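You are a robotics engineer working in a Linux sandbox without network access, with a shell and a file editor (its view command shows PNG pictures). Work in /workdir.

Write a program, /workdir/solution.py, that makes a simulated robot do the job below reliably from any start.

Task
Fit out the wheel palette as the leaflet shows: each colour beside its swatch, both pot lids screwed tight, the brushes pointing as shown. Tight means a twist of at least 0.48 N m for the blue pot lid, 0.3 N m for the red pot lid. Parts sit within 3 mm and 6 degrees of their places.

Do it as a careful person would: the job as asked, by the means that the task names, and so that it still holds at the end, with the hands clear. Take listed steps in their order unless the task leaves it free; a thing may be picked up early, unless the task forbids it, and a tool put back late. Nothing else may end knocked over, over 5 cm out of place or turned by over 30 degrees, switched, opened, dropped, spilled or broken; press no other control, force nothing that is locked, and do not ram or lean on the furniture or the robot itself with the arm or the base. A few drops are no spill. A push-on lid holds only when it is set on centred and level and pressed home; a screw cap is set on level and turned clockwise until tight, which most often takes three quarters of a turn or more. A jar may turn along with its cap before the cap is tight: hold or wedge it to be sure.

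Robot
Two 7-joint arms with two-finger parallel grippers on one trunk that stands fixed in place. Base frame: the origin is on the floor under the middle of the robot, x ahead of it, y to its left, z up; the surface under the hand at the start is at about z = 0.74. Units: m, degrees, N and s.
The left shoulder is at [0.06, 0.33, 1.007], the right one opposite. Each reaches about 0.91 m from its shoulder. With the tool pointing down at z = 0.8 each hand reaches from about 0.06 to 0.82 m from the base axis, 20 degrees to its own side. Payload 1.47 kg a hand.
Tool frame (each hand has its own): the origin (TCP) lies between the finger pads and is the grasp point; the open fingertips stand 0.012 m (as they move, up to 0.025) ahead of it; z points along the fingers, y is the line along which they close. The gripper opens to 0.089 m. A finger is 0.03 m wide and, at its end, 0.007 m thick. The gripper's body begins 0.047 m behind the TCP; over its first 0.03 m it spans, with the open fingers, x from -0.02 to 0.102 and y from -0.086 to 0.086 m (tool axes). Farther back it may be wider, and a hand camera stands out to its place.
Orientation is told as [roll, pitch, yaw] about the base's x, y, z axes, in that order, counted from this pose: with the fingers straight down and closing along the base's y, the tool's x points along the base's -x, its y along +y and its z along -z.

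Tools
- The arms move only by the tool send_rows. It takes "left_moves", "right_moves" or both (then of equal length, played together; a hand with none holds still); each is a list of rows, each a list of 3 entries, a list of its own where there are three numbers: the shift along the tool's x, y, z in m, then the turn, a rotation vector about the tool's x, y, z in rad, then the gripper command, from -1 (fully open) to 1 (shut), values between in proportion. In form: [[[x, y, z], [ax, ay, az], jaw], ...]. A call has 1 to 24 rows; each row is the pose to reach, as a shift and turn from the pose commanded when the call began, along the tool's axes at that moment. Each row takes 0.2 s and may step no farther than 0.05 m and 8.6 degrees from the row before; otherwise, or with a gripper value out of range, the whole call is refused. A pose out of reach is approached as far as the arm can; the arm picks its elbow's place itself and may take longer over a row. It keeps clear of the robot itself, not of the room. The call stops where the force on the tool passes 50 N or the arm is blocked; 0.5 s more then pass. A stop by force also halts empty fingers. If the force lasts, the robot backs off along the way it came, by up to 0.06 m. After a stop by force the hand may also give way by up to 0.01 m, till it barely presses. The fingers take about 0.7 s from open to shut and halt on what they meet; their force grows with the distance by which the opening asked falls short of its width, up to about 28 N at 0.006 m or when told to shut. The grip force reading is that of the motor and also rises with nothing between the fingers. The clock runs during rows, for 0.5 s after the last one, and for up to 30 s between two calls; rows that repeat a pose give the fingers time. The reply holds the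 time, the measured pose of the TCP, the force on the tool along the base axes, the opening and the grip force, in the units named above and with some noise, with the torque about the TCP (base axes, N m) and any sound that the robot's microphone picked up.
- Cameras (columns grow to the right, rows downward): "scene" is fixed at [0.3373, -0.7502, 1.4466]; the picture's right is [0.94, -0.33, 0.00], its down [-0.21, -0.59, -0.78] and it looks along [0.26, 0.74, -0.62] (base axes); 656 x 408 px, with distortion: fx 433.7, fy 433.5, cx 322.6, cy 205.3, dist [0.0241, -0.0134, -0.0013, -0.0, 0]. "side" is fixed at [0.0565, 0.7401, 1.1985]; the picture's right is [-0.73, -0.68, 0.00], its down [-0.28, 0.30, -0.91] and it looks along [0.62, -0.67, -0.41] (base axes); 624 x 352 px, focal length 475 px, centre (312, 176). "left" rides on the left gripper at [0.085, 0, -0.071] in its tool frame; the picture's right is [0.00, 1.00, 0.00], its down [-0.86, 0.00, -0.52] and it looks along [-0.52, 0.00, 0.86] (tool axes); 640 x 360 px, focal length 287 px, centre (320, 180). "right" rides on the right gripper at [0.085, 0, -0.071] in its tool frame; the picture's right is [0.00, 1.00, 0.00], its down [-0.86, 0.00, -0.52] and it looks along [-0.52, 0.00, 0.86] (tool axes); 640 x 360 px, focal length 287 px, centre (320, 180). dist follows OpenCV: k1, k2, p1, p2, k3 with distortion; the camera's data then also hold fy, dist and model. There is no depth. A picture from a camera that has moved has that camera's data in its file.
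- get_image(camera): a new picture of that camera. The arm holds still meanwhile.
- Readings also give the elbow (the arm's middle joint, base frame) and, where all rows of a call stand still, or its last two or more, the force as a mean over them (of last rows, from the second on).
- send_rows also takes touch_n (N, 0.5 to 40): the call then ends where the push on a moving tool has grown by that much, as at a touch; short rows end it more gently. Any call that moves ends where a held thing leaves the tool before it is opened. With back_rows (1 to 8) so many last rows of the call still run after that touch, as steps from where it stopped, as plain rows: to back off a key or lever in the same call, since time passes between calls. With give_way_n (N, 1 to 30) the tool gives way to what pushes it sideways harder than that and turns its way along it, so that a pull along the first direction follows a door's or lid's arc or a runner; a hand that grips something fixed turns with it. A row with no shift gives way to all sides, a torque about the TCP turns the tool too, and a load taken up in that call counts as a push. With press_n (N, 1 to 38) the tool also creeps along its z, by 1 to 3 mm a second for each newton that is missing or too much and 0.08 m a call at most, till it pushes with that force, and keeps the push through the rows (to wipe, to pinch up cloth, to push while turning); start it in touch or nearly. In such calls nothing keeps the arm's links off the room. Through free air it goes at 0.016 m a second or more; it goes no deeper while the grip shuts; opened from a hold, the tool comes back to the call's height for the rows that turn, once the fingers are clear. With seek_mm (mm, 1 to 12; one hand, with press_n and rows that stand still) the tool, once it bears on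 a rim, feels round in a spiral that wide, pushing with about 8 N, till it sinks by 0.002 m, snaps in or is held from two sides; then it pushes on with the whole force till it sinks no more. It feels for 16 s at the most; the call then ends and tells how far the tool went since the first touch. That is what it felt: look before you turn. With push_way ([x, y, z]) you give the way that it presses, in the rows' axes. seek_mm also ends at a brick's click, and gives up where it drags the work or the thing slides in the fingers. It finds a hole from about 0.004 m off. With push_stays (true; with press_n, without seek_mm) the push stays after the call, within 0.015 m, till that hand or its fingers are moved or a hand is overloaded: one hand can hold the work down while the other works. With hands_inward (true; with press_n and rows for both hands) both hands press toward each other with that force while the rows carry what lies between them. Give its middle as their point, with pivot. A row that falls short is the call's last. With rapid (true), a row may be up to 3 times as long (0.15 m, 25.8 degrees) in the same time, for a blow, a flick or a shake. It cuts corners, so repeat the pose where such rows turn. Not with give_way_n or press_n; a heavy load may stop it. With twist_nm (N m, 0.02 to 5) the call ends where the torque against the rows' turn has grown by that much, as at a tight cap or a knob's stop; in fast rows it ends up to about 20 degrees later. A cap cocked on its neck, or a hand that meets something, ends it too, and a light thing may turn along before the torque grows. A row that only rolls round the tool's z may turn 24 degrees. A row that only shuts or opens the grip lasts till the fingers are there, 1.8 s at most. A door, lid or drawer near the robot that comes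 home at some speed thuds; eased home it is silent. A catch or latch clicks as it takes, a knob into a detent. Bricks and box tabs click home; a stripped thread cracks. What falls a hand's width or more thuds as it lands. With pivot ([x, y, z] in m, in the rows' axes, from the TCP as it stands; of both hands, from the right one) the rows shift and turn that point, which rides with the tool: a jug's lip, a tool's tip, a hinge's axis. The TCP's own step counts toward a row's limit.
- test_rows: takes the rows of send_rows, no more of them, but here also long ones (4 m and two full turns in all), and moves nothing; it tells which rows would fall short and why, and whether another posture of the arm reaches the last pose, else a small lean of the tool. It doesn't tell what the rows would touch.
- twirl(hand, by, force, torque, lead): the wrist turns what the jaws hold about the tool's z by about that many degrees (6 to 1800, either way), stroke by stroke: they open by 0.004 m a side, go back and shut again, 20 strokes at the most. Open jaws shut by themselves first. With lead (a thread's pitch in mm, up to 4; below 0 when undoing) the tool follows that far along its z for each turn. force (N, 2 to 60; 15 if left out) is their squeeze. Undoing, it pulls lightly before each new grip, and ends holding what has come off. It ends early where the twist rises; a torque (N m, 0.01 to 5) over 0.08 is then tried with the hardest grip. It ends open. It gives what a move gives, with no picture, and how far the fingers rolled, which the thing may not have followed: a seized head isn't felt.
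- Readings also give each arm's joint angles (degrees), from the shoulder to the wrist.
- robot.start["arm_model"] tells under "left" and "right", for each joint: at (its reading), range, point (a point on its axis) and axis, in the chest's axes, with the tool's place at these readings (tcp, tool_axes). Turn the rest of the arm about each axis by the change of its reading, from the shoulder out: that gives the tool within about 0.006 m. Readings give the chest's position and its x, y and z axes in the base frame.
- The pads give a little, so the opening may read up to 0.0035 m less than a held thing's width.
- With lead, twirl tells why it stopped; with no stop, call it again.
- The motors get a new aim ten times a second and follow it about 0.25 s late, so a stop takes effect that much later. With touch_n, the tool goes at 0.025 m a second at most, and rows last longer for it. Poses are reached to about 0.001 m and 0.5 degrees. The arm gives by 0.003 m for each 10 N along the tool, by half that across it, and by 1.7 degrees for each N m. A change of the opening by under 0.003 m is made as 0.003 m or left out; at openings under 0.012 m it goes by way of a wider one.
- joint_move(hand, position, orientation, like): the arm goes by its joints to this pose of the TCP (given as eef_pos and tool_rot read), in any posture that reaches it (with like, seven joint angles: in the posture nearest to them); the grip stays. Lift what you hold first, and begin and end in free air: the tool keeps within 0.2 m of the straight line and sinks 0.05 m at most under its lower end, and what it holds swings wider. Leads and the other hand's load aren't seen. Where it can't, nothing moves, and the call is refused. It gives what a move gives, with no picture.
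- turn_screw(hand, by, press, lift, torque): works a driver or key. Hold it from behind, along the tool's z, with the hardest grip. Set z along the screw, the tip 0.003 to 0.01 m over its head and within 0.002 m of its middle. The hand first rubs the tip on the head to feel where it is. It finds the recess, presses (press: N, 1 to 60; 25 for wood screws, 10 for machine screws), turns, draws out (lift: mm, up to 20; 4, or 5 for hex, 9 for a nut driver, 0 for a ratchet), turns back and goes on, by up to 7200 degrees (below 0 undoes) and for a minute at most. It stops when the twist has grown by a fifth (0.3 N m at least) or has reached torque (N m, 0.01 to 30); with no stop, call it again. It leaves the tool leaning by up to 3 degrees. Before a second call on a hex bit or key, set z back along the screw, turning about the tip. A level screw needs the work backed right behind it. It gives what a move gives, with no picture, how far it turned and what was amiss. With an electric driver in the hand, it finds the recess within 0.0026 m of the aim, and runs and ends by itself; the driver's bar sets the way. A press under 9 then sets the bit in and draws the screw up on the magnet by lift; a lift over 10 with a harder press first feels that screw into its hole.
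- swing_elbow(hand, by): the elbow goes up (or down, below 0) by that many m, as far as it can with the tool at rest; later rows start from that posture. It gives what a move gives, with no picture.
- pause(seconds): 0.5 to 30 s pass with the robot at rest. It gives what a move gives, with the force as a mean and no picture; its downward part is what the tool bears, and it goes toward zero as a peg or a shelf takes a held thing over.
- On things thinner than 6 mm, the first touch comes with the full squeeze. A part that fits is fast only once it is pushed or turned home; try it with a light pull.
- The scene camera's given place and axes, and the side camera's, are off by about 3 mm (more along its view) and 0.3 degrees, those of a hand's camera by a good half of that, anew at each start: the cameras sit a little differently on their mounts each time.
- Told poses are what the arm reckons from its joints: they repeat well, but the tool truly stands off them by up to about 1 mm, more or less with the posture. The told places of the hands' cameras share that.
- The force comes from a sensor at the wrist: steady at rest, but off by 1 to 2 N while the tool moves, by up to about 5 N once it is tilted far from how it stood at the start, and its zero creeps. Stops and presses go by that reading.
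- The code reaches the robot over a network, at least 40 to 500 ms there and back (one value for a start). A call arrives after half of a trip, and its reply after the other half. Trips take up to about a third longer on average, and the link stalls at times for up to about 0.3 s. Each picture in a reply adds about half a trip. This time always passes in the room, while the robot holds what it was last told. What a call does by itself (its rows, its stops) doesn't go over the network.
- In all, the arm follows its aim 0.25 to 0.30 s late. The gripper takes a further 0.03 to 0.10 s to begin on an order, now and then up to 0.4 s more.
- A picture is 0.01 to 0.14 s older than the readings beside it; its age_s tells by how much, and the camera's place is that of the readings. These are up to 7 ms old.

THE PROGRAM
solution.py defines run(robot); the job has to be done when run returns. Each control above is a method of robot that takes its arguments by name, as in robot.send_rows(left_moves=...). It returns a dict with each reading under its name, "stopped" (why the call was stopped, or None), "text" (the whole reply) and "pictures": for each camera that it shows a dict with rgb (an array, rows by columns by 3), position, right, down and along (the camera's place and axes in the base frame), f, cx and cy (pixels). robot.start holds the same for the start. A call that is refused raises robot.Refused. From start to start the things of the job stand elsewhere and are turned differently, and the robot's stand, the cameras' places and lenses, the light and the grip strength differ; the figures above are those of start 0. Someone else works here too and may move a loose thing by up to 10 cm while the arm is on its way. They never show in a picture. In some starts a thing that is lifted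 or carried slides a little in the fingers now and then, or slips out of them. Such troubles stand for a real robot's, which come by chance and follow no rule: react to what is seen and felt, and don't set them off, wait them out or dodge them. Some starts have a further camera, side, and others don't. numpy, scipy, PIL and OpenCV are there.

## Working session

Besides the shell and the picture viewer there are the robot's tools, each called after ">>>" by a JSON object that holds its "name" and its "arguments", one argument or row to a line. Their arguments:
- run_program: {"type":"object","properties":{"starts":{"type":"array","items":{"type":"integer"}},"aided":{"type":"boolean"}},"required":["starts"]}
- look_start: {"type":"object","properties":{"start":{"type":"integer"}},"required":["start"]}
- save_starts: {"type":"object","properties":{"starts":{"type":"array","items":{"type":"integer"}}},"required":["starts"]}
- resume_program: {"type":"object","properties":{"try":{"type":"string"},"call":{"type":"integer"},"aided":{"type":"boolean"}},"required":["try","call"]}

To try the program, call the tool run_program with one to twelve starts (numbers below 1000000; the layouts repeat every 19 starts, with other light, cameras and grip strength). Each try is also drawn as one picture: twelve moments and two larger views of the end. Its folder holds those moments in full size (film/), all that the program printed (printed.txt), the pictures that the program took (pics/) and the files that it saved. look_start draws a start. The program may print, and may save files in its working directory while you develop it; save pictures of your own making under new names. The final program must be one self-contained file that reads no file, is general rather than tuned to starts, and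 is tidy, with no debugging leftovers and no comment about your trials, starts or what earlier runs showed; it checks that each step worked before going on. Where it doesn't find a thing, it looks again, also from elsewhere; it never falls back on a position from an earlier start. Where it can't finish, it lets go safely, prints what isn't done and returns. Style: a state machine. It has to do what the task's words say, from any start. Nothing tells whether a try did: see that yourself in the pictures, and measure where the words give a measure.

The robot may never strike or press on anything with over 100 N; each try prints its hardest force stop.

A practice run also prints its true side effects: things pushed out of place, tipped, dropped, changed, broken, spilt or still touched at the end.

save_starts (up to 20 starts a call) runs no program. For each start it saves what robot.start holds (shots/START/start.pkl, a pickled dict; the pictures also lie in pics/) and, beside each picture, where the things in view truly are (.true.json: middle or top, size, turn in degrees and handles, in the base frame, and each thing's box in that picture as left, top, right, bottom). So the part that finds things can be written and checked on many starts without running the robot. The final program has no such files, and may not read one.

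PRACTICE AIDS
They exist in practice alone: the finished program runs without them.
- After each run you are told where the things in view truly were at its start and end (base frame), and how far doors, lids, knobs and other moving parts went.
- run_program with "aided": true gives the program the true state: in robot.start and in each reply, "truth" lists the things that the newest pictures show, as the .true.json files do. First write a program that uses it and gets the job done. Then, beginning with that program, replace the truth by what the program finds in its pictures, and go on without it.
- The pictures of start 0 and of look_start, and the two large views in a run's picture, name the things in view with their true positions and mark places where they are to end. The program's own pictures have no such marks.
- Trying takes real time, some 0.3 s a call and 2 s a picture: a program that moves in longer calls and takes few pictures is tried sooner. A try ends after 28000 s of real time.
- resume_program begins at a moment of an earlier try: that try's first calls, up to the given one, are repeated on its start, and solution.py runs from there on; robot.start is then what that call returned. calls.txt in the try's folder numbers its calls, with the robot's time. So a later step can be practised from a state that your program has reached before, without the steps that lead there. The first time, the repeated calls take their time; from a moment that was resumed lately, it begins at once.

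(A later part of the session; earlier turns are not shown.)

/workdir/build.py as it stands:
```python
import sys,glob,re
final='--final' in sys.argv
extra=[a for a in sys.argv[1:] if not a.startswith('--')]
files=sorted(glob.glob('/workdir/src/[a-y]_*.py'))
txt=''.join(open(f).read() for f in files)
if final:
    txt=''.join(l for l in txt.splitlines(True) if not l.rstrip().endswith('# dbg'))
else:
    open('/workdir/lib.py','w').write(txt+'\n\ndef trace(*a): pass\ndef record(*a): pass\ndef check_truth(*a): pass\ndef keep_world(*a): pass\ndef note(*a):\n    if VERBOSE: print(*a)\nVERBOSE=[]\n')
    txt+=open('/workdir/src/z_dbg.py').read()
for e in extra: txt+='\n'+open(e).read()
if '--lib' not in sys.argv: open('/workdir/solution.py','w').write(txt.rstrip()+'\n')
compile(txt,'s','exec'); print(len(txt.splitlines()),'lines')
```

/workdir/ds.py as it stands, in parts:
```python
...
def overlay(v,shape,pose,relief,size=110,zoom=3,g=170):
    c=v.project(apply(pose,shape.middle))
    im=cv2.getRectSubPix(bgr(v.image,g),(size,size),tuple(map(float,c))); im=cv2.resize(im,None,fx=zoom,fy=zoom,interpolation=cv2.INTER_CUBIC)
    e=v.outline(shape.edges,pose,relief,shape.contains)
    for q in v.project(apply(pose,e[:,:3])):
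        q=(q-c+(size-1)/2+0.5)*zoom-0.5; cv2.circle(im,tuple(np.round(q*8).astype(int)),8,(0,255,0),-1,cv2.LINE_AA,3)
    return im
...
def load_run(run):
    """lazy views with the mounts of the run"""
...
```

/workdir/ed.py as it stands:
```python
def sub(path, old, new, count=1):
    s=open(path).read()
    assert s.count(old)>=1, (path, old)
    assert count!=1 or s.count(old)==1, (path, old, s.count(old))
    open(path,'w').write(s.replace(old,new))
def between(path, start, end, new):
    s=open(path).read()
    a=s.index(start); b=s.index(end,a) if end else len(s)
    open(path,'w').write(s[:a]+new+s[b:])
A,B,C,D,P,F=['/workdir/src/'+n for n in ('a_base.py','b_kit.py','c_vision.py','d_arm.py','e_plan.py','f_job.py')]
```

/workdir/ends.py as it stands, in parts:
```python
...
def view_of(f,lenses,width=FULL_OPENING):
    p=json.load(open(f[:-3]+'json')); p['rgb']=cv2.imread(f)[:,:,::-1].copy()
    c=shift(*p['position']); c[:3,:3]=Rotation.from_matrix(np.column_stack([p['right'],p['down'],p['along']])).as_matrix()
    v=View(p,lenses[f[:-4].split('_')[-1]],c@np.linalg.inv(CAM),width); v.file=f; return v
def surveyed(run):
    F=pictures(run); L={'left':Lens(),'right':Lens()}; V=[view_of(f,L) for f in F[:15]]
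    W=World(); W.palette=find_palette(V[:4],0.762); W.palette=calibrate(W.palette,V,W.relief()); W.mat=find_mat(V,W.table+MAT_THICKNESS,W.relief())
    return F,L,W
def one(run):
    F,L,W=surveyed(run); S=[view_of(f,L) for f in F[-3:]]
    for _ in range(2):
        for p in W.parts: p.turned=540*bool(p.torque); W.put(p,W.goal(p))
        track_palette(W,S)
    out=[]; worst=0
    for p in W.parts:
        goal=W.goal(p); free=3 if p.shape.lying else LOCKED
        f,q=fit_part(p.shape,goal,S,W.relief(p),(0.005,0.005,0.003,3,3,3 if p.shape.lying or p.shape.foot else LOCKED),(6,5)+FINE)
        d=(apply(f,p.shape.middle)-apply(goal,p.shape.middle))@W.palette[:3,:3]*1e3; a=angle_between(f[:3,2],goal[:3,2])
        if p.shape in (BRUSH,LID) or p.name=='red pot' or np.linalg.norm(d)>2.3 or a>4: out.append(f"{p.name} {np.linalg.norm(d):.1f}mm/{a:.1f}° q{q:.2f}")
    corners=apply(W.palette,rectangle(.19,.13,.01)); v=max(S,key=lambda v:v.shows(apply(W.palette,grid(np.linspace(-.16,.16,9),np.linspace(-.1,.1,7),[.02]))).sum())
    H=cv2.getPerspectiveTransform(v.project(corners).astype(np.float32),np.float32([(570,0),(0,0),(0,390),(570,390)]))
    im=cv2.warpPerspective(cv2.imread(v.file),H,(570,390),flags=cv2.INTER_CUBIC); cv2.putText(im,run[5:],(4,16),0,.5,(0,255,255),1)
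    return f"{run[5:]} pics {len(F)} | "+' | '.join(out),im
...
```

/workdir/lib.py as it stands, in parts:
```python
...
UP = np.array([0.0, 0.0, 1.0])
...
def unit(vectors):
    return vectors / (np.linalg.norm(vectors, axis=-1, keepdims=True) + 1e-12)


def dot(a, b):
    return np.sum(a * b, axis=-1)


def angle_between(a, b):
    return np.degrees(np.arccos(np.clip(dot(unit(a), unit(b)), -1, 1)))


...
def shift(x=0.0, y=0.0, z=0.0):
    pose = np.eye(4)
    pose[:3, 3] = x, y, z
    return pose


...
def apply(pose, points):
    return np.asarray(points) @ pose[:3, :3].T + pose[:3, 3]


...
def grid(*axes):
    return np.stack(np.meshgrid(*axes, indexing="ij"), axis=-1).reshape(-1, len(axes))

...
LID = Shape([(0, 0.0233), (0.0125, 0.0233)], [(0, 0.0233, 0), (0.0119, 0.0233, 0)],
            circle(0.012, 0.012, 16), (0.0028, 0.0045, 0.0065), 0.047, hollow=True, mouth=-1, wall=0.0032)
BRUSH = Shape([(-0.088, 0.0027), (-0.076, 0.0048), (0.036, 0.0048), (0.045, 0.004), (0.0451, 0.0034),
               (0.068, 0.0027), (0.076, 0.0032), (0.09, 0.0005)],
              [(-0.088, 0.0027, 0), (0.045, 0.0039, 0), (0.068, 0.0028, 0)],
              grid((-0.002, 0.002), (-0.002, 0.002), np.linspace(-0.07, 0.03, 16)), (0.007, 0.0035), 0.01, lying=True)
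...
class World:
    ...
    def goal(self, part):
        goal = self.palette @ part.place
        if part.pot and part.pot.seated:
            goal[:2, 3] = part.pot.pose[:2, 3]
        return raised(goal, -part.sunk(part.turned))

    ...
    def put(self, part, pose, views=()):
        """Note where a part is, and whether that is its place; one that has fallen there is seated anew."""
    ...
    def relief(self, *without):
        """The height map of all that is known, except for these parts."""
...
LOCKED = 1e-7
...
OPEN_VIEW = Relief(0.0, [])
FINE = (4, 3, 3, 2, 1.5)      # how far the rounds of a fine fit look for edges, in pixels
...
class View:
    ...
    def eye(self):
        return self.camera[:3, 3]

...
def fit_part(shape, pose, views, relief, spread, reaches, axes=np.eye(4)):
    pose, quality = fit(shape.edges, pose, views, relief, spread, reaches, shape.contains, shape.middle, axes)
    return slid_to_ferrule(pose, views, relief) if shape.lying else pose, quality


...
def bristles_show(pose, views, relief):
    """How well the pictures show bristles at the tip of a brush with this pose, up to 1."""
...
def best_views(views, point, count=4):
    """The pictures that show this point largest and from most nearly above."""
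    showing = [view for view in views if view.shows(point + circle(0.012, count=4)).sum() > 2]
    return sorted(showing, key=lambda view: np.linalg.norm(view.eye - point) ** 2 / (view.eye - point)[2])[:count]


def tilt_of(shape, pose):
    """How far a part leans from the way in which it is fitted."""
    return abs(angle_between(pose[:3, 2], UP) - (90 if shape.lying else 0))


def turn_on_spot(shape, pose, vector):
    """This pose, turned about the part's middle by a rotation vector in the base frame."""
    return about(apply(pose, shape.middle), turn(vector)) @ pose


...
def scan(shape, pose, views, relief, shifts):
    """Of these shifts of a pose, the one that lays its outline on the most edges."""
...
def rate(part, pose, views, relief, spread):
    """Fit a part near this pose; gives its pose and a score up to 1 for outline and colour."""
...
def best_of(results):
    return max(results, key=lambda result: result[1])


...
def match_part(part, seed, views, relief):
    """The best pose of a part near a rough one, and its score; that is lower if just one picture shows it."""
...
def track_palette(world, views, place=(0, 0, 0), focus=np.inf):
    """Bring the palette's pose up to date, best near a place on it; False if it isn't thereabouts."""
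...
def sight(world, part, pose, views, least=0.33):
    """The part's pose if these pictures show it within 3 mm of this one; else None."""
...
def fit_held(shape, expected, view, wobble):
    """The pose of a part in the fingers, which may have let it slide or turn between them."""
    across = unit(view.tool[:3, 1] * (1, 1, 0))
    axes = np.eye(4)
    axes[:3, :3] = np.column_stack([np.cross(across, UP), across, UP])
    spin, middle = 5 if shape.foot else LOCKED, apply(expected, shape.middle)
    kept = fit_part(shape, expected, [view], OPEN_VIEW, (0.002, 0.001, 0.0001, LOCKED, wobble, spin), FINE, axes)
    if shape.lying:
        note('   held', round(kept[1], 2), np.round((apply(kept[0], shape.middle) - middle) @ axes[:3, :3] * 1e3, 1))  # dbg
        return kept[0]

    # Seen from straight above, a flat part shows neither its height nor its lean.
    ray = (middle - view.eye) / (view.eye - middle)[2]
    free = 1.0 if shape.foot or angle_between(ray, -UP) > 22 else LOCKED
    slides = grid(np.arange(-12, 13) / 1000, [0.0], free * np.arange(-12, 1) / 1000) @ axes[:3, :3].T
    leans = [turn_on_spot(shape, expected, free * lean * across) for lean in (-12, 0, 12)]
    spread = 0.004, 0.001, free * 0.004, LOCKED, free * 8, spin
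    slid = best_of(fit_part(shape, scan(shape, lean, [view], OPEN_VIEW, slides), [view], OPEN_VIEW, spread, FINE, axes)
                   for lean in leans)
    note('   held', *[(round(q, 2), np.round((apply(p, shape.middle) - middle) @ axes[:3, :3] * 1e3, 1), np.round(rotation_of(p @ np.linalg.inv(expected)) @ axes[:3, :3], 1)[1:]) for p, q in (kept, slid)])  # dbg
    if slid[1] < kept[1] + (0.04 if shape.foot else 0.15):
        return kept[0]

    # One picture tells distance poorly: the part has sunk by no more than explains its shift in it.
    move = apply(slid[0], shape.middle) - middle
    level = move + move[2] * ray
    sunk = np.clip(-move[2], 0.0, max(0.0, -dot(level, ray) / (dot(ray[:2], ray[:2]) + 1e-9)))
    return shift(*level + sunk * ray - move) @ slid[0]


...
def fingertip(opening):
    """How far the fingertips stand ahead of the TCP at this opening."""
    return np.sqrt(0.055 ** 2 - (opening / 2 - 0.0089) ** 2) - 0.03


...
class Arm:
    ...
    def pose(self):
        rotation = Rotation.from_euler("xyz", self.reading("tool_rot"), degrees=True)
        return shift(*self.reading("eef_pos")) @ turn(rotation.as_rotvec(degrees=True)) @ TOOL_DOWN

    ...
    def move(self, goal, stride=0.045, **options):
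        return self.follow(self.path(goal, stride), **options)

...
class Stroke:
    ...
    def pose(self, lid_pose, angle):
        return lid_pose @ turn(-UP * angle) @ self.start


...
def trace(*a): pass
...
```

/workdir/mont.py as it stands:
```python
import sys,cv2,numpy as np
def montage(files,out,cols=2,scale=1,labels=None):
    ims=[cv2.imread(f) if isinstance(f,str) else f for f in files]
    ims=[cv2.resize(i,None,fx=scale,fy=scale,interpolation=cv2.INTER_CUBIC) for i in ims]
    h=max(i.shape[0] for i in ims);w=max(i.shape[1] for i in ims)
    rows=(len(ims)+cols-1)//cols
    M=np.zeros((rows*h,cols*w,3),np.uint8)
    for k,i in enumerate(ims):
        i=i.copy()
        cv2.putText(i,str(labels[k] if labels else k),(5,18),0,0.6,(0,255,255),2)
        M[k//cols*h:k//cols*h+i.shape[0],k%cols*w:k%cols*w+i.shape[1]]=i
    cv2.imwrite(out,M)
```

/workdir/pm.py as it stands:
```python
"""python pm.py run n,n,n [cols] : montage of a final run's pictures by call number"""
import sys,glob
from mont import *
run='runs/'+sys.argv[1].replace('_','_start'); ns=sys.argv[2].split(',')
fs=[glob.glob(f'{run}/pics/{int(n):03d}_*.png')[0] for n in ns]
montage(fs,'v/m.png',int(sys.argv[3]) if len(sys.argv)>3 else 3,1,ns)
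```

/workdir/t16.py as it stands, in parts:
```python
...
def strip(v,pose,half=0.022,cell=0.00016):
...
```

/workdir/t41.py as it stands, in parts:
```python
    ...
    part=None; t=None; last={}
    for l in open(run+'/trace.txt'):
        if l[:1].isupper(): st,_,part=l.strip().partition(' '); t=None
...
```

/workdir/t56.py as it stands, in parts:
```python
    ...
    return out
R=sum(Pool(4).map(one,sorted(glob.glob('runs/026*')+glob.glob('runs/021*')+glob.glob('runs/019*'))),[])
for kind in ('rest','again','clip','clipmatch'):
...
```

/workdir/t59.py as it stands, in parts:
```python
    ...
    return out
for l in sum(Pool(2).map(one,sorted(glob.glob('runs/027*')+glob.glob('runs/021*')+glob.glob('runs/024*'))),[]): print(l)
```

```bash
cd /workdir && ls runs/026_start104/pics | grep png | awk -F_ '$1>=440 && $1<=480' | tr '\n' ' '; sed -n '/^44[0-9]\|^45[0-9]\|^46[0-9]/p' runs/026_start104/calls.txt | cut -c1-170 | head -40; python pm.py 026_104 451,459,465 3 2>&1 | tail -3
```

```text
447_right.png 451_right.png 459_right.png 466_right.png 469_right.png 471_right.png 473_right.png 440 800.9 s send_rows
441 802.4 s joint_move
442 803.7 s send_rows
443 808.4 s send_rows
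444 808.5 s get_image
445 809.9 s send_rows
446 812.1 s send_rows
447 813.7 s send_rows
448 814.6 s send_rows
449 816.9 s send_rows
450 816.9 s get_image
451 818.3 s send_rows
452 821.5 s send_rows
453 823.4 s send_rows
454 825.0 s send_rows
455 826.3 s send_rows
456 830.0 s send_rows
457 834.7 s send_rows
458 834.8 s get_image
459 836.3 s send_rows
460 839.0 s send_rows
461 840.7 s send_rows
462 841.8 s send_rows
463 842.6 s send_rows
464 844.7 s send_rows
465 846.0 s send_rows
466 846.1 s get_image
467 847.4 s send_rows
468 848.9 s send_rows
469 850.9 s send_rows
    fs=[glob.glob(f'{run}/pics/{int(n):03d}_*.png')[0] for n in ns]
        ~~~~~~~~~~~~~~~~~~~~~~~~~~~~~~~~~~~~~~~~~~~^^^
IndexError: list index out of range
```

```bash
cd /workdir && cat > t61.py <<'EOF'
from ends import *
import lib
run='runs/026_start104'; F,L,W=surveyed(run); by={int(f.split('/')[-1].split('_')[0]):f for f in F}
P={p.name:p for p in W.parts}; b=P['red lid']
v=view_of(by[459],L,0.047)
print('tool tilt',angle_between(v.tool[:3,2],-UP), v.tool[:3,3], 'goal',W.goal(b)[:3,3])
across=unit(v.tool[:3,1]*(1,1,0)); axes=np.eye(4); axes[:3,:3]=np.column_stack([np.cross(across,UP),across,UP])
tip=apply(v.tool,(0,0,fingertip(.047)))
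base=shift(*W.goal(b)[:2,3],tip[2]-0.0028)
R=[]
for lean in range(-30,31,10):
    s=turn_on_spot(LID,base,lean*across)
    s=scan(LID,s,[v],OPEN_VIEW,grid(np.arange(-12,13)/1000,np.arange(-3,4)/1000,np.arange(-12,4)/1000)@axes[:3,:3].T)
    f,q=fit_part(LID,s,[v],OPEN_VIEW,(.004,.002,.004,LOCKED,8,LOCKED),FINE,axes); R.append((f,q))
    print(lean,round(q,2),round(tilt_of(LID,f)),(apply(f,LID.middle)-apply(base,LID.middle))@axes[:3,:3]*1e3)
f=best_of(R)[0]
lib.note=print
g=fit_held(LID,base,v,LOCKED)
ims=[overlay(v,LID,p,OPEN_VIEW,195,2) for p in (base,f,g)]
ims+=[cv2.resize(cv2.imread(by[k])[:,140:500],(390,390)) for k in (447,451,466)]
cv2.imwrite('v/m.png',np.vstack([np.hstack(ims[:3]),np.hstack(ims[3:])]))
EOF
export OMP_NUM_THREADS=1 OPENBLAS_NUM_THREADS=1; python t61.py
```

```text
tool tilt 0.1825531113684417 [ 0.5536 -0.1827  0.8459] goal [ 0.5529 -0.1834  0.8031]
-30 0.58 32 [ 0.3668  0.3178 -3.7316]
-20 0.62 17 [-0.5505  0.9036 -1.0452]
-10 0.52 11 [-4.2277  0.952   2.5974]
0 0.81 0 [-0.3844  0.8432  2.9164]
10 0.51 10 [ 5.0784  0.5247 -8.1683]
20 0.4 20 [-0.3142 -0.4319 -8.929 ]
30 0.45 30 [-4.7187  2.3128 -8.3209]
   held (0.44, array([1.7, 0.2, 0. ]), array([ 0., -0.])) (0.78, array([-1. ,  0.8,  3.9]), array([ 2.5, -0. ]))
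```

View /workdir/v/m.png

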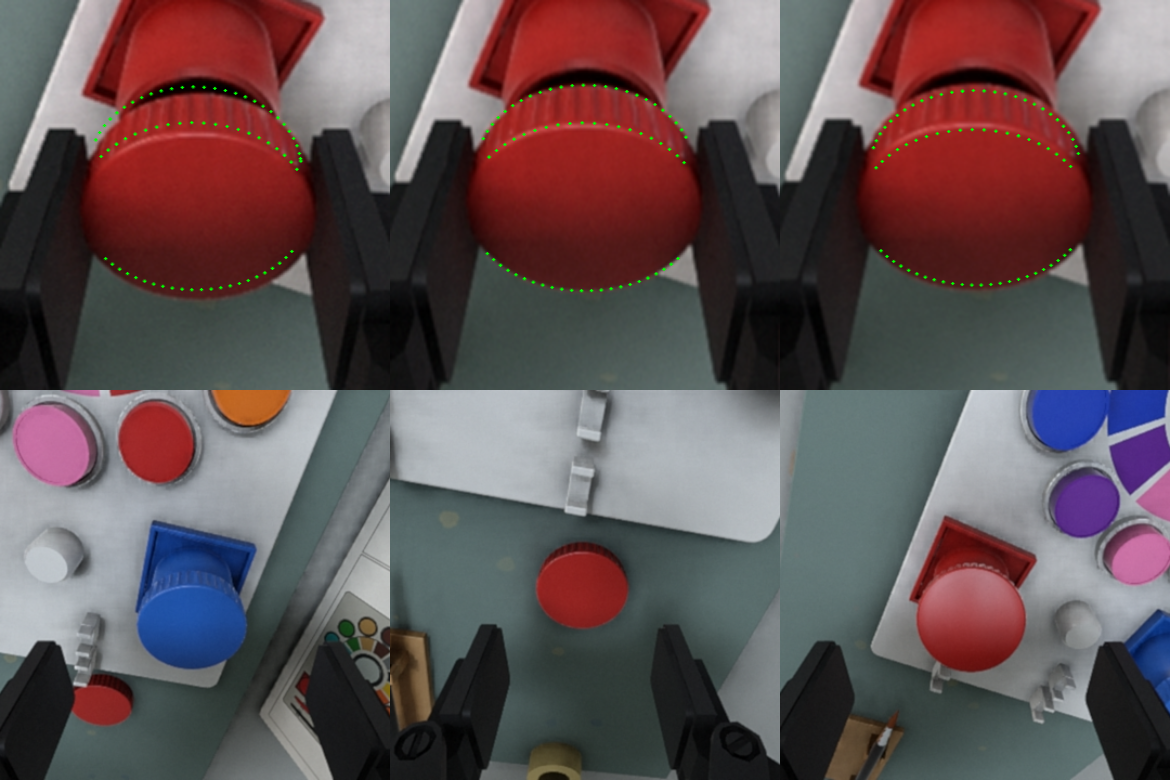

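```bash
cd /workdir && cat > t62.py <<'EOF'
from ends import *
def free(v):
    across=unit(v.tool[:3,1]*(1,1,0)); axes=np.eye(4); axes[:3,:3]=np.column_stack([np.cross(across,UP),across,UP])
    tip=apply(v.tool,(0,0,fingertip(.047))); base=shift(*tip[:2],tip[2]-0.0028)
    s=scan(LID,base,[v],OPEN_VIEW,grid(np.arange(-12,13)/1000,np.arange(-3,4)/1000,np.arange(-12,6)/1000)@axes[:3,:3].T)
    f,q=fit_part(LID,s,[v],OPEN_VIEW,(.004,.002,.004,LOCKED,8,LOCKED),FINE,axes)
    k,qk=fit_part(LID,base,[v],OPEN_VIEW,(.002,.001,.0001,LOCKED,LOCKED,LOCKED),FINE,axes)
    return f"tilt {angle_between(v.tool[:3,2],-UP):.0f} free {q:.2f} {tilt_of(LID,f):.0f} {((apply(f,LID.middle)-apply(base,LID.middle))@axes[:3,:3]*1e3).round(1)} kept {qk:.2f} {((apply(k,LID.middle)-apply(base,LID.middle))@axes[:3,:3]*1e3).round(1)}"
for run in sorted(glob.glob('runs/027*')+glob.glob('runs/021_start6[0-5]')):
    get,ctx,L=load_run(run); T=open(run+'/trace.txt').read().split('\n')
    for k,c in ctx.items():
        if c.startswith('ALIGN') and 'lid' in c:
            i=T.index(f'  picture {k} '+get(k).side); gaps=[l.strip() for l in T[i:i+14] if 'gap' in l]
            print(run[5:],c[6:],free(get(k)),gaps[:1])
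run='runs/026_start104'; F,L,W=surveyed(run); by={int(f.split('/')[-1].split('_')[0]):f for f in F}
print(free(view_of(by[459],L,.047)))
EOF
export OMP_NUM_THREADS=1 OPENBLAS_NUM_THREADS=1; python t62.py; sed -n 452,467p runs/026_start104/calls.txt | cut -c1-200; ls runs/026_start104
```

```text
021_start60 blue lid tilt 0 free 0.74 1 [ 0.2 -0.1 -1.8] kept 0.65 [-1.2 -0.1 -0. ] ['gap -0.1 [-0.3 -0.1 -0.1]']
021_start60 red lid tilt 0 free 0.83 0 [ 0.6 -0.1 -0.6] kept 0.78 [ 0.1 -0.1 -0. ] ['gap -0.2 [ 0.   0.2 -0.1]']
021_start61 blue lid tilt 0 free 0.75 0 [ 0.7  0.9 -0.4] kept 0.75 [ 0.3  0.8 -0. ] ['gap -0.1 [-0.1  0.3 -0.1]']
021_start61 red lid tilt 5 free 0.81 0 [-1.1  0.3 -2.5] kept 0.44 [-2.5  0.  -0. ] ['gap -0.2 [ 0.1 -0.1 -0.1]']
021_start62 blue lid tilt 5 free 0.77 0 [ 1.7  0.5 -2.1] kept 0.50 [ 0.  -0.2 -0. ] ['gap -0.2 [-0.4  0.1  0. ]']
021_start62 red lid tilt 0 free 0.81 0 [-0.   0.  -0.9] kept 0.72 [-0.6 -0.  -0. ] ['gap -0.2 [ 0.4  0.1 -0.3]']
021_start63 blue lid tilt 10 free 0.77 1 [ 2.8 -0.1 -1.6] kept 0.52 [0.8 0.  0. ] ['gap -0.2 [-0.2  0.3 -0.1]']
021_start63 red lid tilt 0 free 0.79 0 [ 0.2 -0.2 -1.1] kept 0.70 [-0.6 -0.2 -0. ] ['gap -0.0 [-0.2  0.2  0.1]']
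021_start64 blue lid tilt 0 free 0.80 0 [ 0.9  0.3 -0.3] kept 0.80 [ 0.7  0.3 -0. ] ['gap -0.0 [-0.2  0.3 -0.1]']
021_start64 red lid tilt 5 free 0.75 0 [ 2.   0.3 -2.2] kept 0.53 [0.8 0.3 0. ] ['gap 4.0 [-0.3  0.4 -0.1]']
021_start65 red lid tilt 15 free 0.75 1 [ 4.1 -0.1 -2.1] kept 0.25 [-0.3 -0.4 -0. ] ['gap -0.1 [ 0.5 -0.4  0.1]']
021_start65 blue lid tilt 5 free 0.72 0 [-0.9  0.  -2.8] kept 0.17 [0.3 0.1 0. ] ['gap 0.1 [ 0.4 -0.4 -0.1]']
027_start104 blue lid tilt 0 free 0.72 0 [ 0.2 -0.  -0.8] kept 0.71 [-0.6  0.  -0. ] ['gap 0.1 [-0.2  0.1 -0. ]']
027_start104 red lid tilt 0 free 0.77 0 [ 0.  -0.2 -0.5] kept 0.76 [-0.5 -0.2 -0. ] ['gap -0.0 [-0.4  0.3 -0. ]']
027_start107 blue lid tilt 5 free 0.80 1 [ 1.3 -0.2 -1.3] kept 0.63 [ 0.8 -0.1 -0. ] ['gap 0.3 [0.3 0.3 0.1]']
027_start107 red lid tilt 0 free 0.82 0 [ 0.3 -0.1 -0.1] kept 0.83 [ 0.2 -0.1 -0. ] ['gap -0.1 [-0.  -0.1  0.2]']
tilt 0 free 0.81 0 [ 0.1 -0.   2.9] kept 0.17 [ 0.3 -0.1 -0. ]
452 821.5 s send_rows
453 823.4 s send_rows
454 825.0 s send_rows
455 826.3 s send_rows
456 830.0 s send_rows
457 834.7 s send_rows
458 834.8 s get_image
459 836.3 s send_rows
460 839.0 s send_rows
461 840.7 s send_rows
462 841.8 s send_rows
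463 842.6 s send_rows
464 844.7 s send_rows
465 846.0 s send_rows
466 846.1 s get_image
467 847.4 s send_rows
calls.txt
film
film.png
pics
printed.txt
solution.py
```

```bash
cd /workdir && cat > t63.py <<'EOF'
import glob,re
import numpy as np
array=np.array
rows=[]
for f in sorted(glob.glob('runs/0[12]*/trace.txt')):
    T=open(f).read().split('\n'); st=''
    for i,l in enumerate(T):
        if l[:1].isupper(): st=l
        if l.startswith('   held (') :
            m=re.findall(r'\(([\d.]+), array\(\[([^\]]*)\]\), array\(\[([^\]]*)\]\)\)',l.replace('np.float64(','').replace('), array',', array').replace(', array','), array').replace('(0.','(0.'))
            nums=[float(x) for x in re.findall(r'-?\d+\.\d*(?:e-?\d+)?',l.replace('float64',''))]
            if len(nums)!=12: continue
            tr=T[i+1].strip() if 'TRUTH' in T[i+1] else ''
            gaps=[x.split()[1] for x in T[i:i+25] if x.startswith('   gap')][:1]
            rows.append((f[5:-10],st[6:],nums,tr,gaps))
print(len(rows))
for r in rows:
    n=r[2]
    if n[6]>n[0]+0.15 and r[0]>='019': print(r[0],r[1],'kept',n[0],n[1:3],'slid',n[6],n[7:10],n[10],r[3],r[4])
import collections
for kind in ('cake','cup','pot','lid','tape'):
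    z=np.array([r[2][9] for r in rows if kind in r[1] and r[2][0]>0.6 and r[0]>='019'])
    g=np.array([r[2][6]-r[2][0] for r in rows if kind in r[1] and r[2][0]>0.6 and r[0]>='019'])
    print(kind,len(z),np.percentile(z,[0,5,50,95,100]).round(1),np.percentile(g,[0,5,50,95,100]).round(2))
EOF
python t63.py
```

```text
1599
019_start11 beige cake kept 0.65 [-0.1, -0.5] slid 0.81 [4.0, -0.5, -8.0] -11.5 TRUTH [-0.9  2.7  0.3] t 12 1 ['1.6']
019_start16 grey cake kept 0.6 [0.6, -0.1] slid 0.84 [2.9, -0.2, -6.2] -2.5 TRUTH [0.4 1.3 0.4] t 3 1 ['0.9']
020_start2 pink cake kept 0.67 [0.9, 0.3] slid 0.84 [1.4, 0.4, 1.7] 0.9 TRUTH [ 0.4  0.8 -0. ] t 89 90 ['-0.2']
020_start23 blue cake kept 0.67 [0.3, -0.1] slid 0.92 [-0.5, -0.1, 1.7] 1.3 TRUTH [ 1.2 -1.5 -2.4] t 36 144 ['-2.2']
020_start44 grey cake kept 0.54 [-0.0, -0.1] slid 0.7 [-0.5, 0.1, -2.7] -2.0 TRUTH [ 0.4 -0.3 -0.2] t 92 90 ['0.1']
020_start44 grey cake kept 0.47 [1.5, -0.1] slid 0.66 [6.6, -0.2, -5.6] -9.0 TRUTH [ 0.2 -0.7  1.6] t 28 30 ['0.5']
020_start44 brown cake kept 0.68 [0.0, -0.0] slid 0.85 [-0.9, -0.5, -4.0] -0.8 TRUTH [0.6 0.5 0.4] t 91 90 ['0.4']
020_start44 red pot kept 0.49 [-0.1, 0.3] slid 0.7 [1.7, 0.1, -3.7] 0.6  ['51.2']
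020_start44 red pot kept 0.42 [0.5, -0.2] slid 0.61 [1.4, -0.3, -1.4] 0.1  ['52.4']
021_start59 orange cake kept 0.62 [0.2, -0.6] slid 0.86 [1.2, 0.4, -6.1] -1.6 TRUTH [-0.8  1.   0.6] t 2 1 ['1.0']
021_start60 teal cake kept 0.43 [-2.0, -0.3] slid 0.78 [0.5, -0.3, -3.5] -0.3 TRUTH [-0.3 -0.2  1. ] t 0 0 ['0.3']
021_start60 beige cake kept 0.44 [-1.2, -0.0] slid 0.79 [1.4, -0.2, -3.3] -1.5 TRUTH [-0.6 -1.5  1.9] t 2 2 ['5.8']
021_start60 red pot kept 0.45 [-0.6, 0.3] slid 0.79 [0.5, 0.2, -2.7] -0.8  ['0.5']
021_start61 beige cake kept 0.65 [0.3, -0.3] slid 0.83 [1.5, -0.4, -2.0] 0.3 TRUTH [ 0.3 -1.   1.6] t 0 0 ['6.2']
021_start63 blue pot kept 0.49 [-1.2, -0.1] slid 0.74 [0.8, 0.0, -4.0] 0.1 TRUTH [-0.2 -0.1  1.1] t 0 0 yaw 89.2 89.0 ['1.0']
021_start64 brown cake kept 0.41 [-0.0, 0.3] slid 0.83 [0.6, 0.6, -8.3] -11.5 TRUTH [1.2 3.6 1.1] t 11 8 ['4.7']
021_start65 red cake kept 0.49 [0.3, 0.0] slid 0.84 [1.6, 0.0, -5.7] -12.0 TRUTH [-0.7  0.4  2.7] t 12 2 ['6.8']
021_start65 red cake kept 0.65 [-1.0, 0.5] slid 0.89 [2.2, 0.6, -9.4] -12.6 TRUTH [-2.7  2.5  2.6] t 13 13 ['6.8']
021_start65 red cake kept 0.65 [-0.9, -0.4] slid 0.91 [-1.2, -0.5, -4.2] 1.1 TRUTH [-1.9  2.9  2. ] t 1 26 ['6.8']
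021_start65 purple cake kept 0.64 [-0.7, 0.5] slid 0.88 [0.3, 0.7, -2.4] 0.9 TRUTH [-0.9  0.1  0.8] t 1 1 ['0.1']
021_start66 yellow cake kept 0.61 [0.0, -0.6] slid 0.91 [-1.1, 0.4, 0.2] -1.4 TRUTH [-0.1 -0.   1.4] t 1 1 ['1.5']
021_start66 red cake kept 0.65 [0.2, -1.0] slid 0.88 [1.4, -0.0, -6.9] -2.6 TRUTH [0.2 0.9 1.1] t 3 2 ['1.7']
021_start67 mixing cup kept 0.25 [-1.9, 0.2] slid 0.73 [0.4, 0.0, -4.9] -0.2 TRUTH [0.3 0.2 0.7] t 0 0 ['0.3']
021_start68 beige cake kept 0.6 [-0.5, 0.3] slid 0.83 [3.3, 0.3, -7.2] -11.3 TRUTH [-1.6  1.3  0.4] t 11 2 ['3.8']
021_start68 beige cake kept 0.65 [-0.9, -0.0] slid 0.82 [1.9, 0.2, -6.4] -12.7 TRUTH [-1.9  2.  -0.4] t 13 10 ['3.8']
021_start68 blue pot kept 0.35 [0.4, -1.0] slid 0.63 [-1.0, 0.2, -0.4] 0.1 TRUTH [-0.8  0.4 -0.5] t 0 0 yaw 89.7 0.0 ['-0.3']
021_start69 red cake kept 0.39 [0.1, 0.2] slid 0.86 [0.1, -0.1, -11.6] 0.7 TRUTH [ -0.2   0.1 -10.5] t 1 5 ['-6.2']
021_start69 red pot kept 0.17 [-0.3, 0.1] slid 0.56 [-2.7, 0.1, -10.0] -1.1  ['12.9']
021_start69 red pot kept 0.51 [0.3, -0.1] slid 0.72 [2.0, -0.1, -5.0] 0.0  ['10.9']
022_start13 red cake kept 0.14 [0.2, -0.1] slid 0.83 [1.8, -0.1, -4.1] -3.6 TRUTH [-0.6 -0.3 -0.8] t 4 3 ['-0.2']
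022_start13 red pot kept 0.17 [-0.1, 0.6] slid 0.34 [11.0, -0.3, 0.2] -12.2  ['-0.4']
022_start13 tape roll kept 0.55 [0.3, 0.1] slid 0.71 [-0.1, 0.3, 0.5] 6.8 TRUTH [-0.5 -0.2 -0.8] t 7 7 ['18.6']
022_start18 red pot kept 0.2 [-0.6, 0.2] slid 0.56 [0.6, 0.6, -0.7] -12.2  ['3.4']
022_start4 green cake kept 0.44 [-1.7, -0.3] slid 0.78 [0.8, -0.3, -3.7] -0.5 TRUTH [ 0.7 -0.5  0.9] t 0 0 ['0.7']
022_start4 grey cake kept 0.34 [0.2, 0.0] slid 0.51 [5.6, -0.4, -4.7] 0.9 TRUTH [-0.6 -0.7 -3. ] t 38 150 ['-4.4']
022_start6 red pot kept 0.32 [-0.2, 0.0] slid 0.52 [0.3, 0.1, -2.4] 9.6  ['0.2']
023_start18 orange cake kept 0.7 [1.7, -0.5] slid 0.86 [-0.5, -0.5, 1.1] -0.7 TRUTH [ 1.6  1.6 -0.8] t 37 37 ['-1.6']
023_start22 pink cake kept 0.33 [0.0, -0.1] slid 0.83 [2.6, 0.1, 0.3] 0.5 TRUTH [ 0.8 -1.2 -0.7] t 38 38 ['-1.4']
023_start8 red pot kept 0.32 [0.8, 0.0] slid 0.52 [-0.4, 0.4, -7.0] 11.1  ['-11.9']
023_start8 red pot kept 0.17 [-0.2, -0.6] slid 0.4 [-11.5, 0.2, -12.4] 4.5  ['-11.9']
023_start8 tape roll kept 0.16 [-0.0, -0.3] slid 0.85 [0.8, 0.0, 3.0] -0.4 TRUTH [ 1.4  2.8 -3.4] t 0 0 ['14.5']
023_start8 tape roll kept 0.57 [0.6, -0.1] slid 0.84 [-2.6, -0.3, 2.8] -0.0 TRUTH [ 1.3  2.  -3.2] t 0 0 ['14.3']
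023_start8 tape roll kept 0.58 [0.1, 0.2] slid 0.85 [-3.1, 0.0, 2.8] -0.0 TRUTH [ 1.5  2.3 -2.3] t 0 0 ['14.6']
023_start8 tape roll kept 0.59 [0.9, 0.2] slid 0.87 [-1.9, 0.3, 2.5] -0.2 TRUTH [ 1.9  1.8 -3.3] t 0 0 ['-2.8']
024_start31 pink cake kept 0.73 [0.9, 0.0] slid 0.9 [-1.3, 0.1, 1.9] -0.4 TRUTH [ 1.3 -0.3 -1.3] t 37 142 ['-1.1']
024_start35 red cake kept 0.13 [-1.1, 0.2] slid 0.86 [-0.6, -0.7, -4.2] -0.4 TRUTH [-0.2  0.1 -0.4] t 0 0 ['-0.2']
025_start39 brown cake kept 0.56 [-1.0, -0.0] slid 0.77 [2.2, 0.0, -1.9] -4.6 TRUTH [-0.3 -1.3  0.8] t 33 32 ['-0.2']
025_start39 mixing cup kept 0.52 [-2.2, 0.0] slid 0.7 [0.1, -0.0, -4.7] -0.1 TRUTH [ 0.2 -0.6  0. ] t 0 0 ['-0.2']
025_start39 red lid kept 0.76 [-0.2, 0.0] slid 0.92 [1.2, 0.1, -1.6] -1.1  ['-0.6']
cake 699 [-9.4 -1.6 -0.1  0.9  1.9] [-0.17 -0.01  0.01  0.09  0.3 ]
cup 35 [-1.2 -0.5 -0.1  0.4  0.5] [-0.01  0.    0.01  0.04  0.09]
pot 95 [-1.4 -0.7 -0.2  0.4  0.6] [-0.01  0.    0.04  0.12  0.15]
lid 157 [-4.4 -2.1 -0.2  1.3  2.5] [-0.03 -0.01  0.02  0.1   0.16]
tape 65 [-0.6 -0.5  0.1  0.6  1. ] [0.   0.   0.01 0.03 0.12]
```

```bash
cd /workdir && cat > e82.py <<'EOF'
from ed import *
sub(C,'free * np.arange(-12, 1) / 1000)','free * np.arange(-12, 5) / 1000)')
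sub(C,'''    # One picture tells distance poorly: the part has sunk by no more than explains its shift in it.
''','''    # One picture tells distance poorly: the part has sunk or risen by no more than explains its shift in it.
''')
sub(C,'''    sunk = np.clip(-move[2], 0.0, max(0.0, -dot(level, ray) / (dot(ray[:2], ray[:2]) + 1e-9)))
''','''    sunk = np.median([-move[2], 0.0, -dot(level, ray) / (dot(ray[:2], ray[:2]) + 1e-9)])
''')
EOF
python e82.py && python build.py --lib && export OMP_NUM_THREADS=1 OPENBLAS_NUM_THREADS=1 && cat >> t61.py <<'EOF'
print((apply(g,LID.middle)-apply(base,LID.middle))@axes[:3,:3]*1e3)
EOF
python t61.py | tail -2; cat x_drop.py; python t56.py
```

```text
1979 lines
   held (0.44, array([1.7, 0.2, 0. ]), array([ 0., -0.])) (0.81, array([-0.3,  0.8,  2.9]), array([ 0.3, -0. ]))
[0.0213 0.7718 2.4853]
# practice only: lets go of some parts during the carry, to exercise the recovery
DROP_SHARE = {'cake': 0.3, 'cup': 1, 'pot': 0.5, 'lid': 0.5, 'roll': 1, 'brush': 1}
def prepare(job):
    rng = np.random.default_rng(int(abs(job.arms[0].pose[:3, 3]).sum() * 1e6) + 1)
    todo = {p for p in job.world.parts if rng.random() < DROP_SHARE[p.name.split()[-1]]}
    note('   drops', [p.name for p in todo])
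    follow = Arm.follow
    def dropping(arm, poses, **options):
        if job.held is not None and job.part in todo and len(poses) > 4 and not options and np.hypot(*(poses[-1] - arm.aim)[:2, 3]) > 0.05:
            todo.discard(job.part)
            k = int(rng.integers(0, len(poses) - 1))
            opening = 1 - 2 * (arm.width + 0.012) / FULL_OPENING
            batch = poses[:k + 3][:24]
            rows = [[m.tolist(), np.radians(s).tolist(), 1.0 if i < k else opening] for i, (m, s) in enumerate(difference(arm.aim, p) for p in batch)]
            arm.reply = arm.robot.send_rows(**{f"{arm.side}_moves": rows})
            note('DROP', job.part.name, k, len(poses))
            arm.aim = arm.pose
            follow(arm, [arm.aim])
            arm.reply['stopped'] = 'left the tool'
            return False
        return follow(arm, poses, **options)
    Arm.follow = dropping
runs/026_start107 unseated ['black brush']
rest red 32 tip [1. 1. 1. 1. 1. 1.] 019_start11 butt [0.33 0.29 0.25 0.25 0.24 0.24] q [0.68 0.68 0.69 0.69 0.72]
rest bla 32 tip [1. 1. 1. 1. 1. 1.] 019_start11 butt [0.5  0.34 0.33 0.28 0.09 0.08] q [0.63 0.65 0.66 0.66 0.71]
again red 32 tip [1. 1. 1. 1. 1. 1.] 021_start69 butt [0.25 0.25 0.23 0.21 0.2  0.14] q [0.69 0.7  0.7  0.7  0.74]
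again bla 32 tip [1. 1. 1. 1. 1. 1.] 021_start60 butt [0.21 0.2  0.19 0.06 0.06 0.05] q [0.63 0.65 0.65 0.67 0.72]
clip red 32 tip [0.29 0.43 0.6  0.66 0.69 0.76] 026_start107 butt [0.55 0.43 0.39 0.31 0.3  0.3 ] q [0.12 0.23 0.29 0.41 0.69]
clip bla 32 tip [0.   0.08 0.82 0.92 0.95 0.99] 019_start17 butt [1.   0.06 0.06 0.05 0.05 0.05] q [0.   0.06 0.08 0.09 0.69]
clipmatch red 32 tip [-0.99  0.98  0.98  0.99  1.    1.  ] 021_start70 butt [44.11 21.17  2.65  2.55  2.09  2.  ] q [0.12 0.23 0.29 0.41 0.69]
clipmatch bla 32 tip [-1.   -1.   -1.   -0.93  0.91  0.94] 019_start17 butt [49.79 46.26 42.77 23.22 20.96 19.76] q [0.   0.06 0.08 0.09 0.69]
```

```bash
cd /workdir && cat > t64.py <<'EOF'
from ends import *
def one(run):
    F,L,W=surveyed(run); out=[]
    S=[view_of(f,L) for f in F[-3:]]
    for _ in range(2):
        for p in W.parts: p.turned=540*bool(p.torque); W.put(p,W.goal(p))
        track_palette(W,S)
    for p in W.parts:
        if p.shape.lying:
            r=W.relief(p); f,q=match_part(p,p.pose,S,r); g,q2=rate(p,p.pose,S,r,(0.01,0.01,0.01,4,4,5))
            s=sight(W,p,p.pose,best_views(S,p.middle,2)); b=bristles_show(p.pose,S,r)
            al=lambda x: round(dot((x-p.pose)[:3,3],p.pose[:3,2])*1e3,1)
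            out.append((run[5:],p.name,round(q,2),round(q2,2),round(b,2),al(g),None if s is None else al(s), np.hstack([overlay(v,BRUSH,f,r,260,1) for v in S]) if q<0.5 else None))
    return out
R=sum(Pool(2).map(one,sorted(glob.glob('runs/026*')+glob.glob('runs/021*')+glob.glob('runs/019*'))),[])
bad=[r for r in R if r[2]<0.5]
for r in bad: print(r[:-1])
print('along',np.sort([r[5] for r in R])); print('sight',[r[6] for r in R])
ims=[r[-1] for r in bad][:8]
while len(ims)%2: ims.append(ims[0]*0)
cv2.imwrite('v/m.png',np.vstack([np.hstack(ims[i:i+2]) for i in range(0,len(ims),2)]))
EOF
export OMP_NUM_THREADS=1 OPENBLAS_NUM_THREADS=1; python t64.py | sed 's/np.float64//g; s/np.float32//g'
```

```text
('019_start17', 'black brush', (0.11), (0.0), (0.0), (-0.2), (0.0))
('019_start46', 'black brush', (0.13), 0.74, 1.0, (-0.5), (-0.5))
('021_start59', 'black brush', (0.27), 0.75, 1.0, (0.1), (0.3))
('021_start60', 'black brush', 0.45, 0.72, 1.0, (-0.3), (-0.2))
('021_start61', 'red brush', (0.41), (0.41), (0.6), (-0.0), (0.3))
('021_start61', 'black brush', (0.28), 0.69, 1.0, (-0.1), (0.1))
('021_start64', 'black brush', (0.49), 0.74, 1.0, (-0.5), (-0.6))
('021_start65', 'black brush', (0.14), 0.75, 1.0, (-0.6), (-0.6))
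('021_start66', 'red brush', (0.12), (0.51), (0.89), (0.2), (0.2))
('021_start66', 'black brush', (0.08), (0.63), 1.0, (-0.7), (-0.2))
('021_start70', 'red brush', (0.23), 0.72, 1.0, (-0.3), (-0.3))
('026_start103', 'black brush', (0.0), 0.75, 1.0, (-0.4), (-0.6))
('026_start107', 'red brush', (0.29), (0.29), (0.29), (-0.9), (-0.4))
('026_start107', 'black brush', (0.06), (0.17), (0.08), (-0.2), (-0.3))
('026_start108', 'red brush', (0.41), (0.45), (0.69), (-0.1), (0.1))
('026_start110', 'black brush', (0.09), 0.74, 1.0, (-0.2), (-0.2))
('026_start111', 'red brush', (0.41), 0.76, 1.0, (-0.4), (-0.3))
('026_start111', 'black brush', (0.09), 0.77, 1.0, (0.2), (0.3))
along [-0.9 -0.9 -0.8 -0.8 -0.7 -0.7 -0.7 -0.6 -0.6 -0.6 -0.6 -0.5 -0.5 -0.5 -0.5 -0.4 -0.4 -0.4 -0.4 -0.4 -0.4 -0.3 -0.3 -0.3 -0.3 -0.3 -0.3 -0.3 -0.2 -0.2 -0.2 -0.2 -0.2 -0.2 -0.2 -0.1 -0.1 -0.1 -0.1
 -0.1 -0.1 -0.1  0.  -0.   0.   0.1  0.1  0.1  0.2  0.2  0.2  0.2  0.2  0.2  0.3  0.3  0.3  0.4  0.4  0.4  0.4  0.5  0.7  0.9]
sight [(0.8), (0.3), (0.2), (0.8), (-0.1), (0.0), (-0.4), (-0.0), (-0.1), (0.0), (0.3), (-0.1), (0.9), (-0.5), (0.3), (-0.4), (0.7), (0.3), (-0.7), (-0.2), (0.3), (0.1), (-0.0), (-0.7), (-0.2), (-0.6), (0.5), (-0.6), (0.5), (-0.6), (0.2), (-0.2), (0.0), (-0.3), (0.1), (0.2), (-0.6), (0.0), (-0.3), (0.5), (-0.2), (-0.2), (0.2), (-0.6), (-0.5), (-0.6), (0.2), (-0.5), (0.3), (-0.2), (-0.6), (-0.3), (-0.4), (-0.3), (0.1), (-0.4), (-0.3), (-0.3), (-0.0), (-0.2), (-0.3), (0.3), (-0.2), (0.1)]
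```

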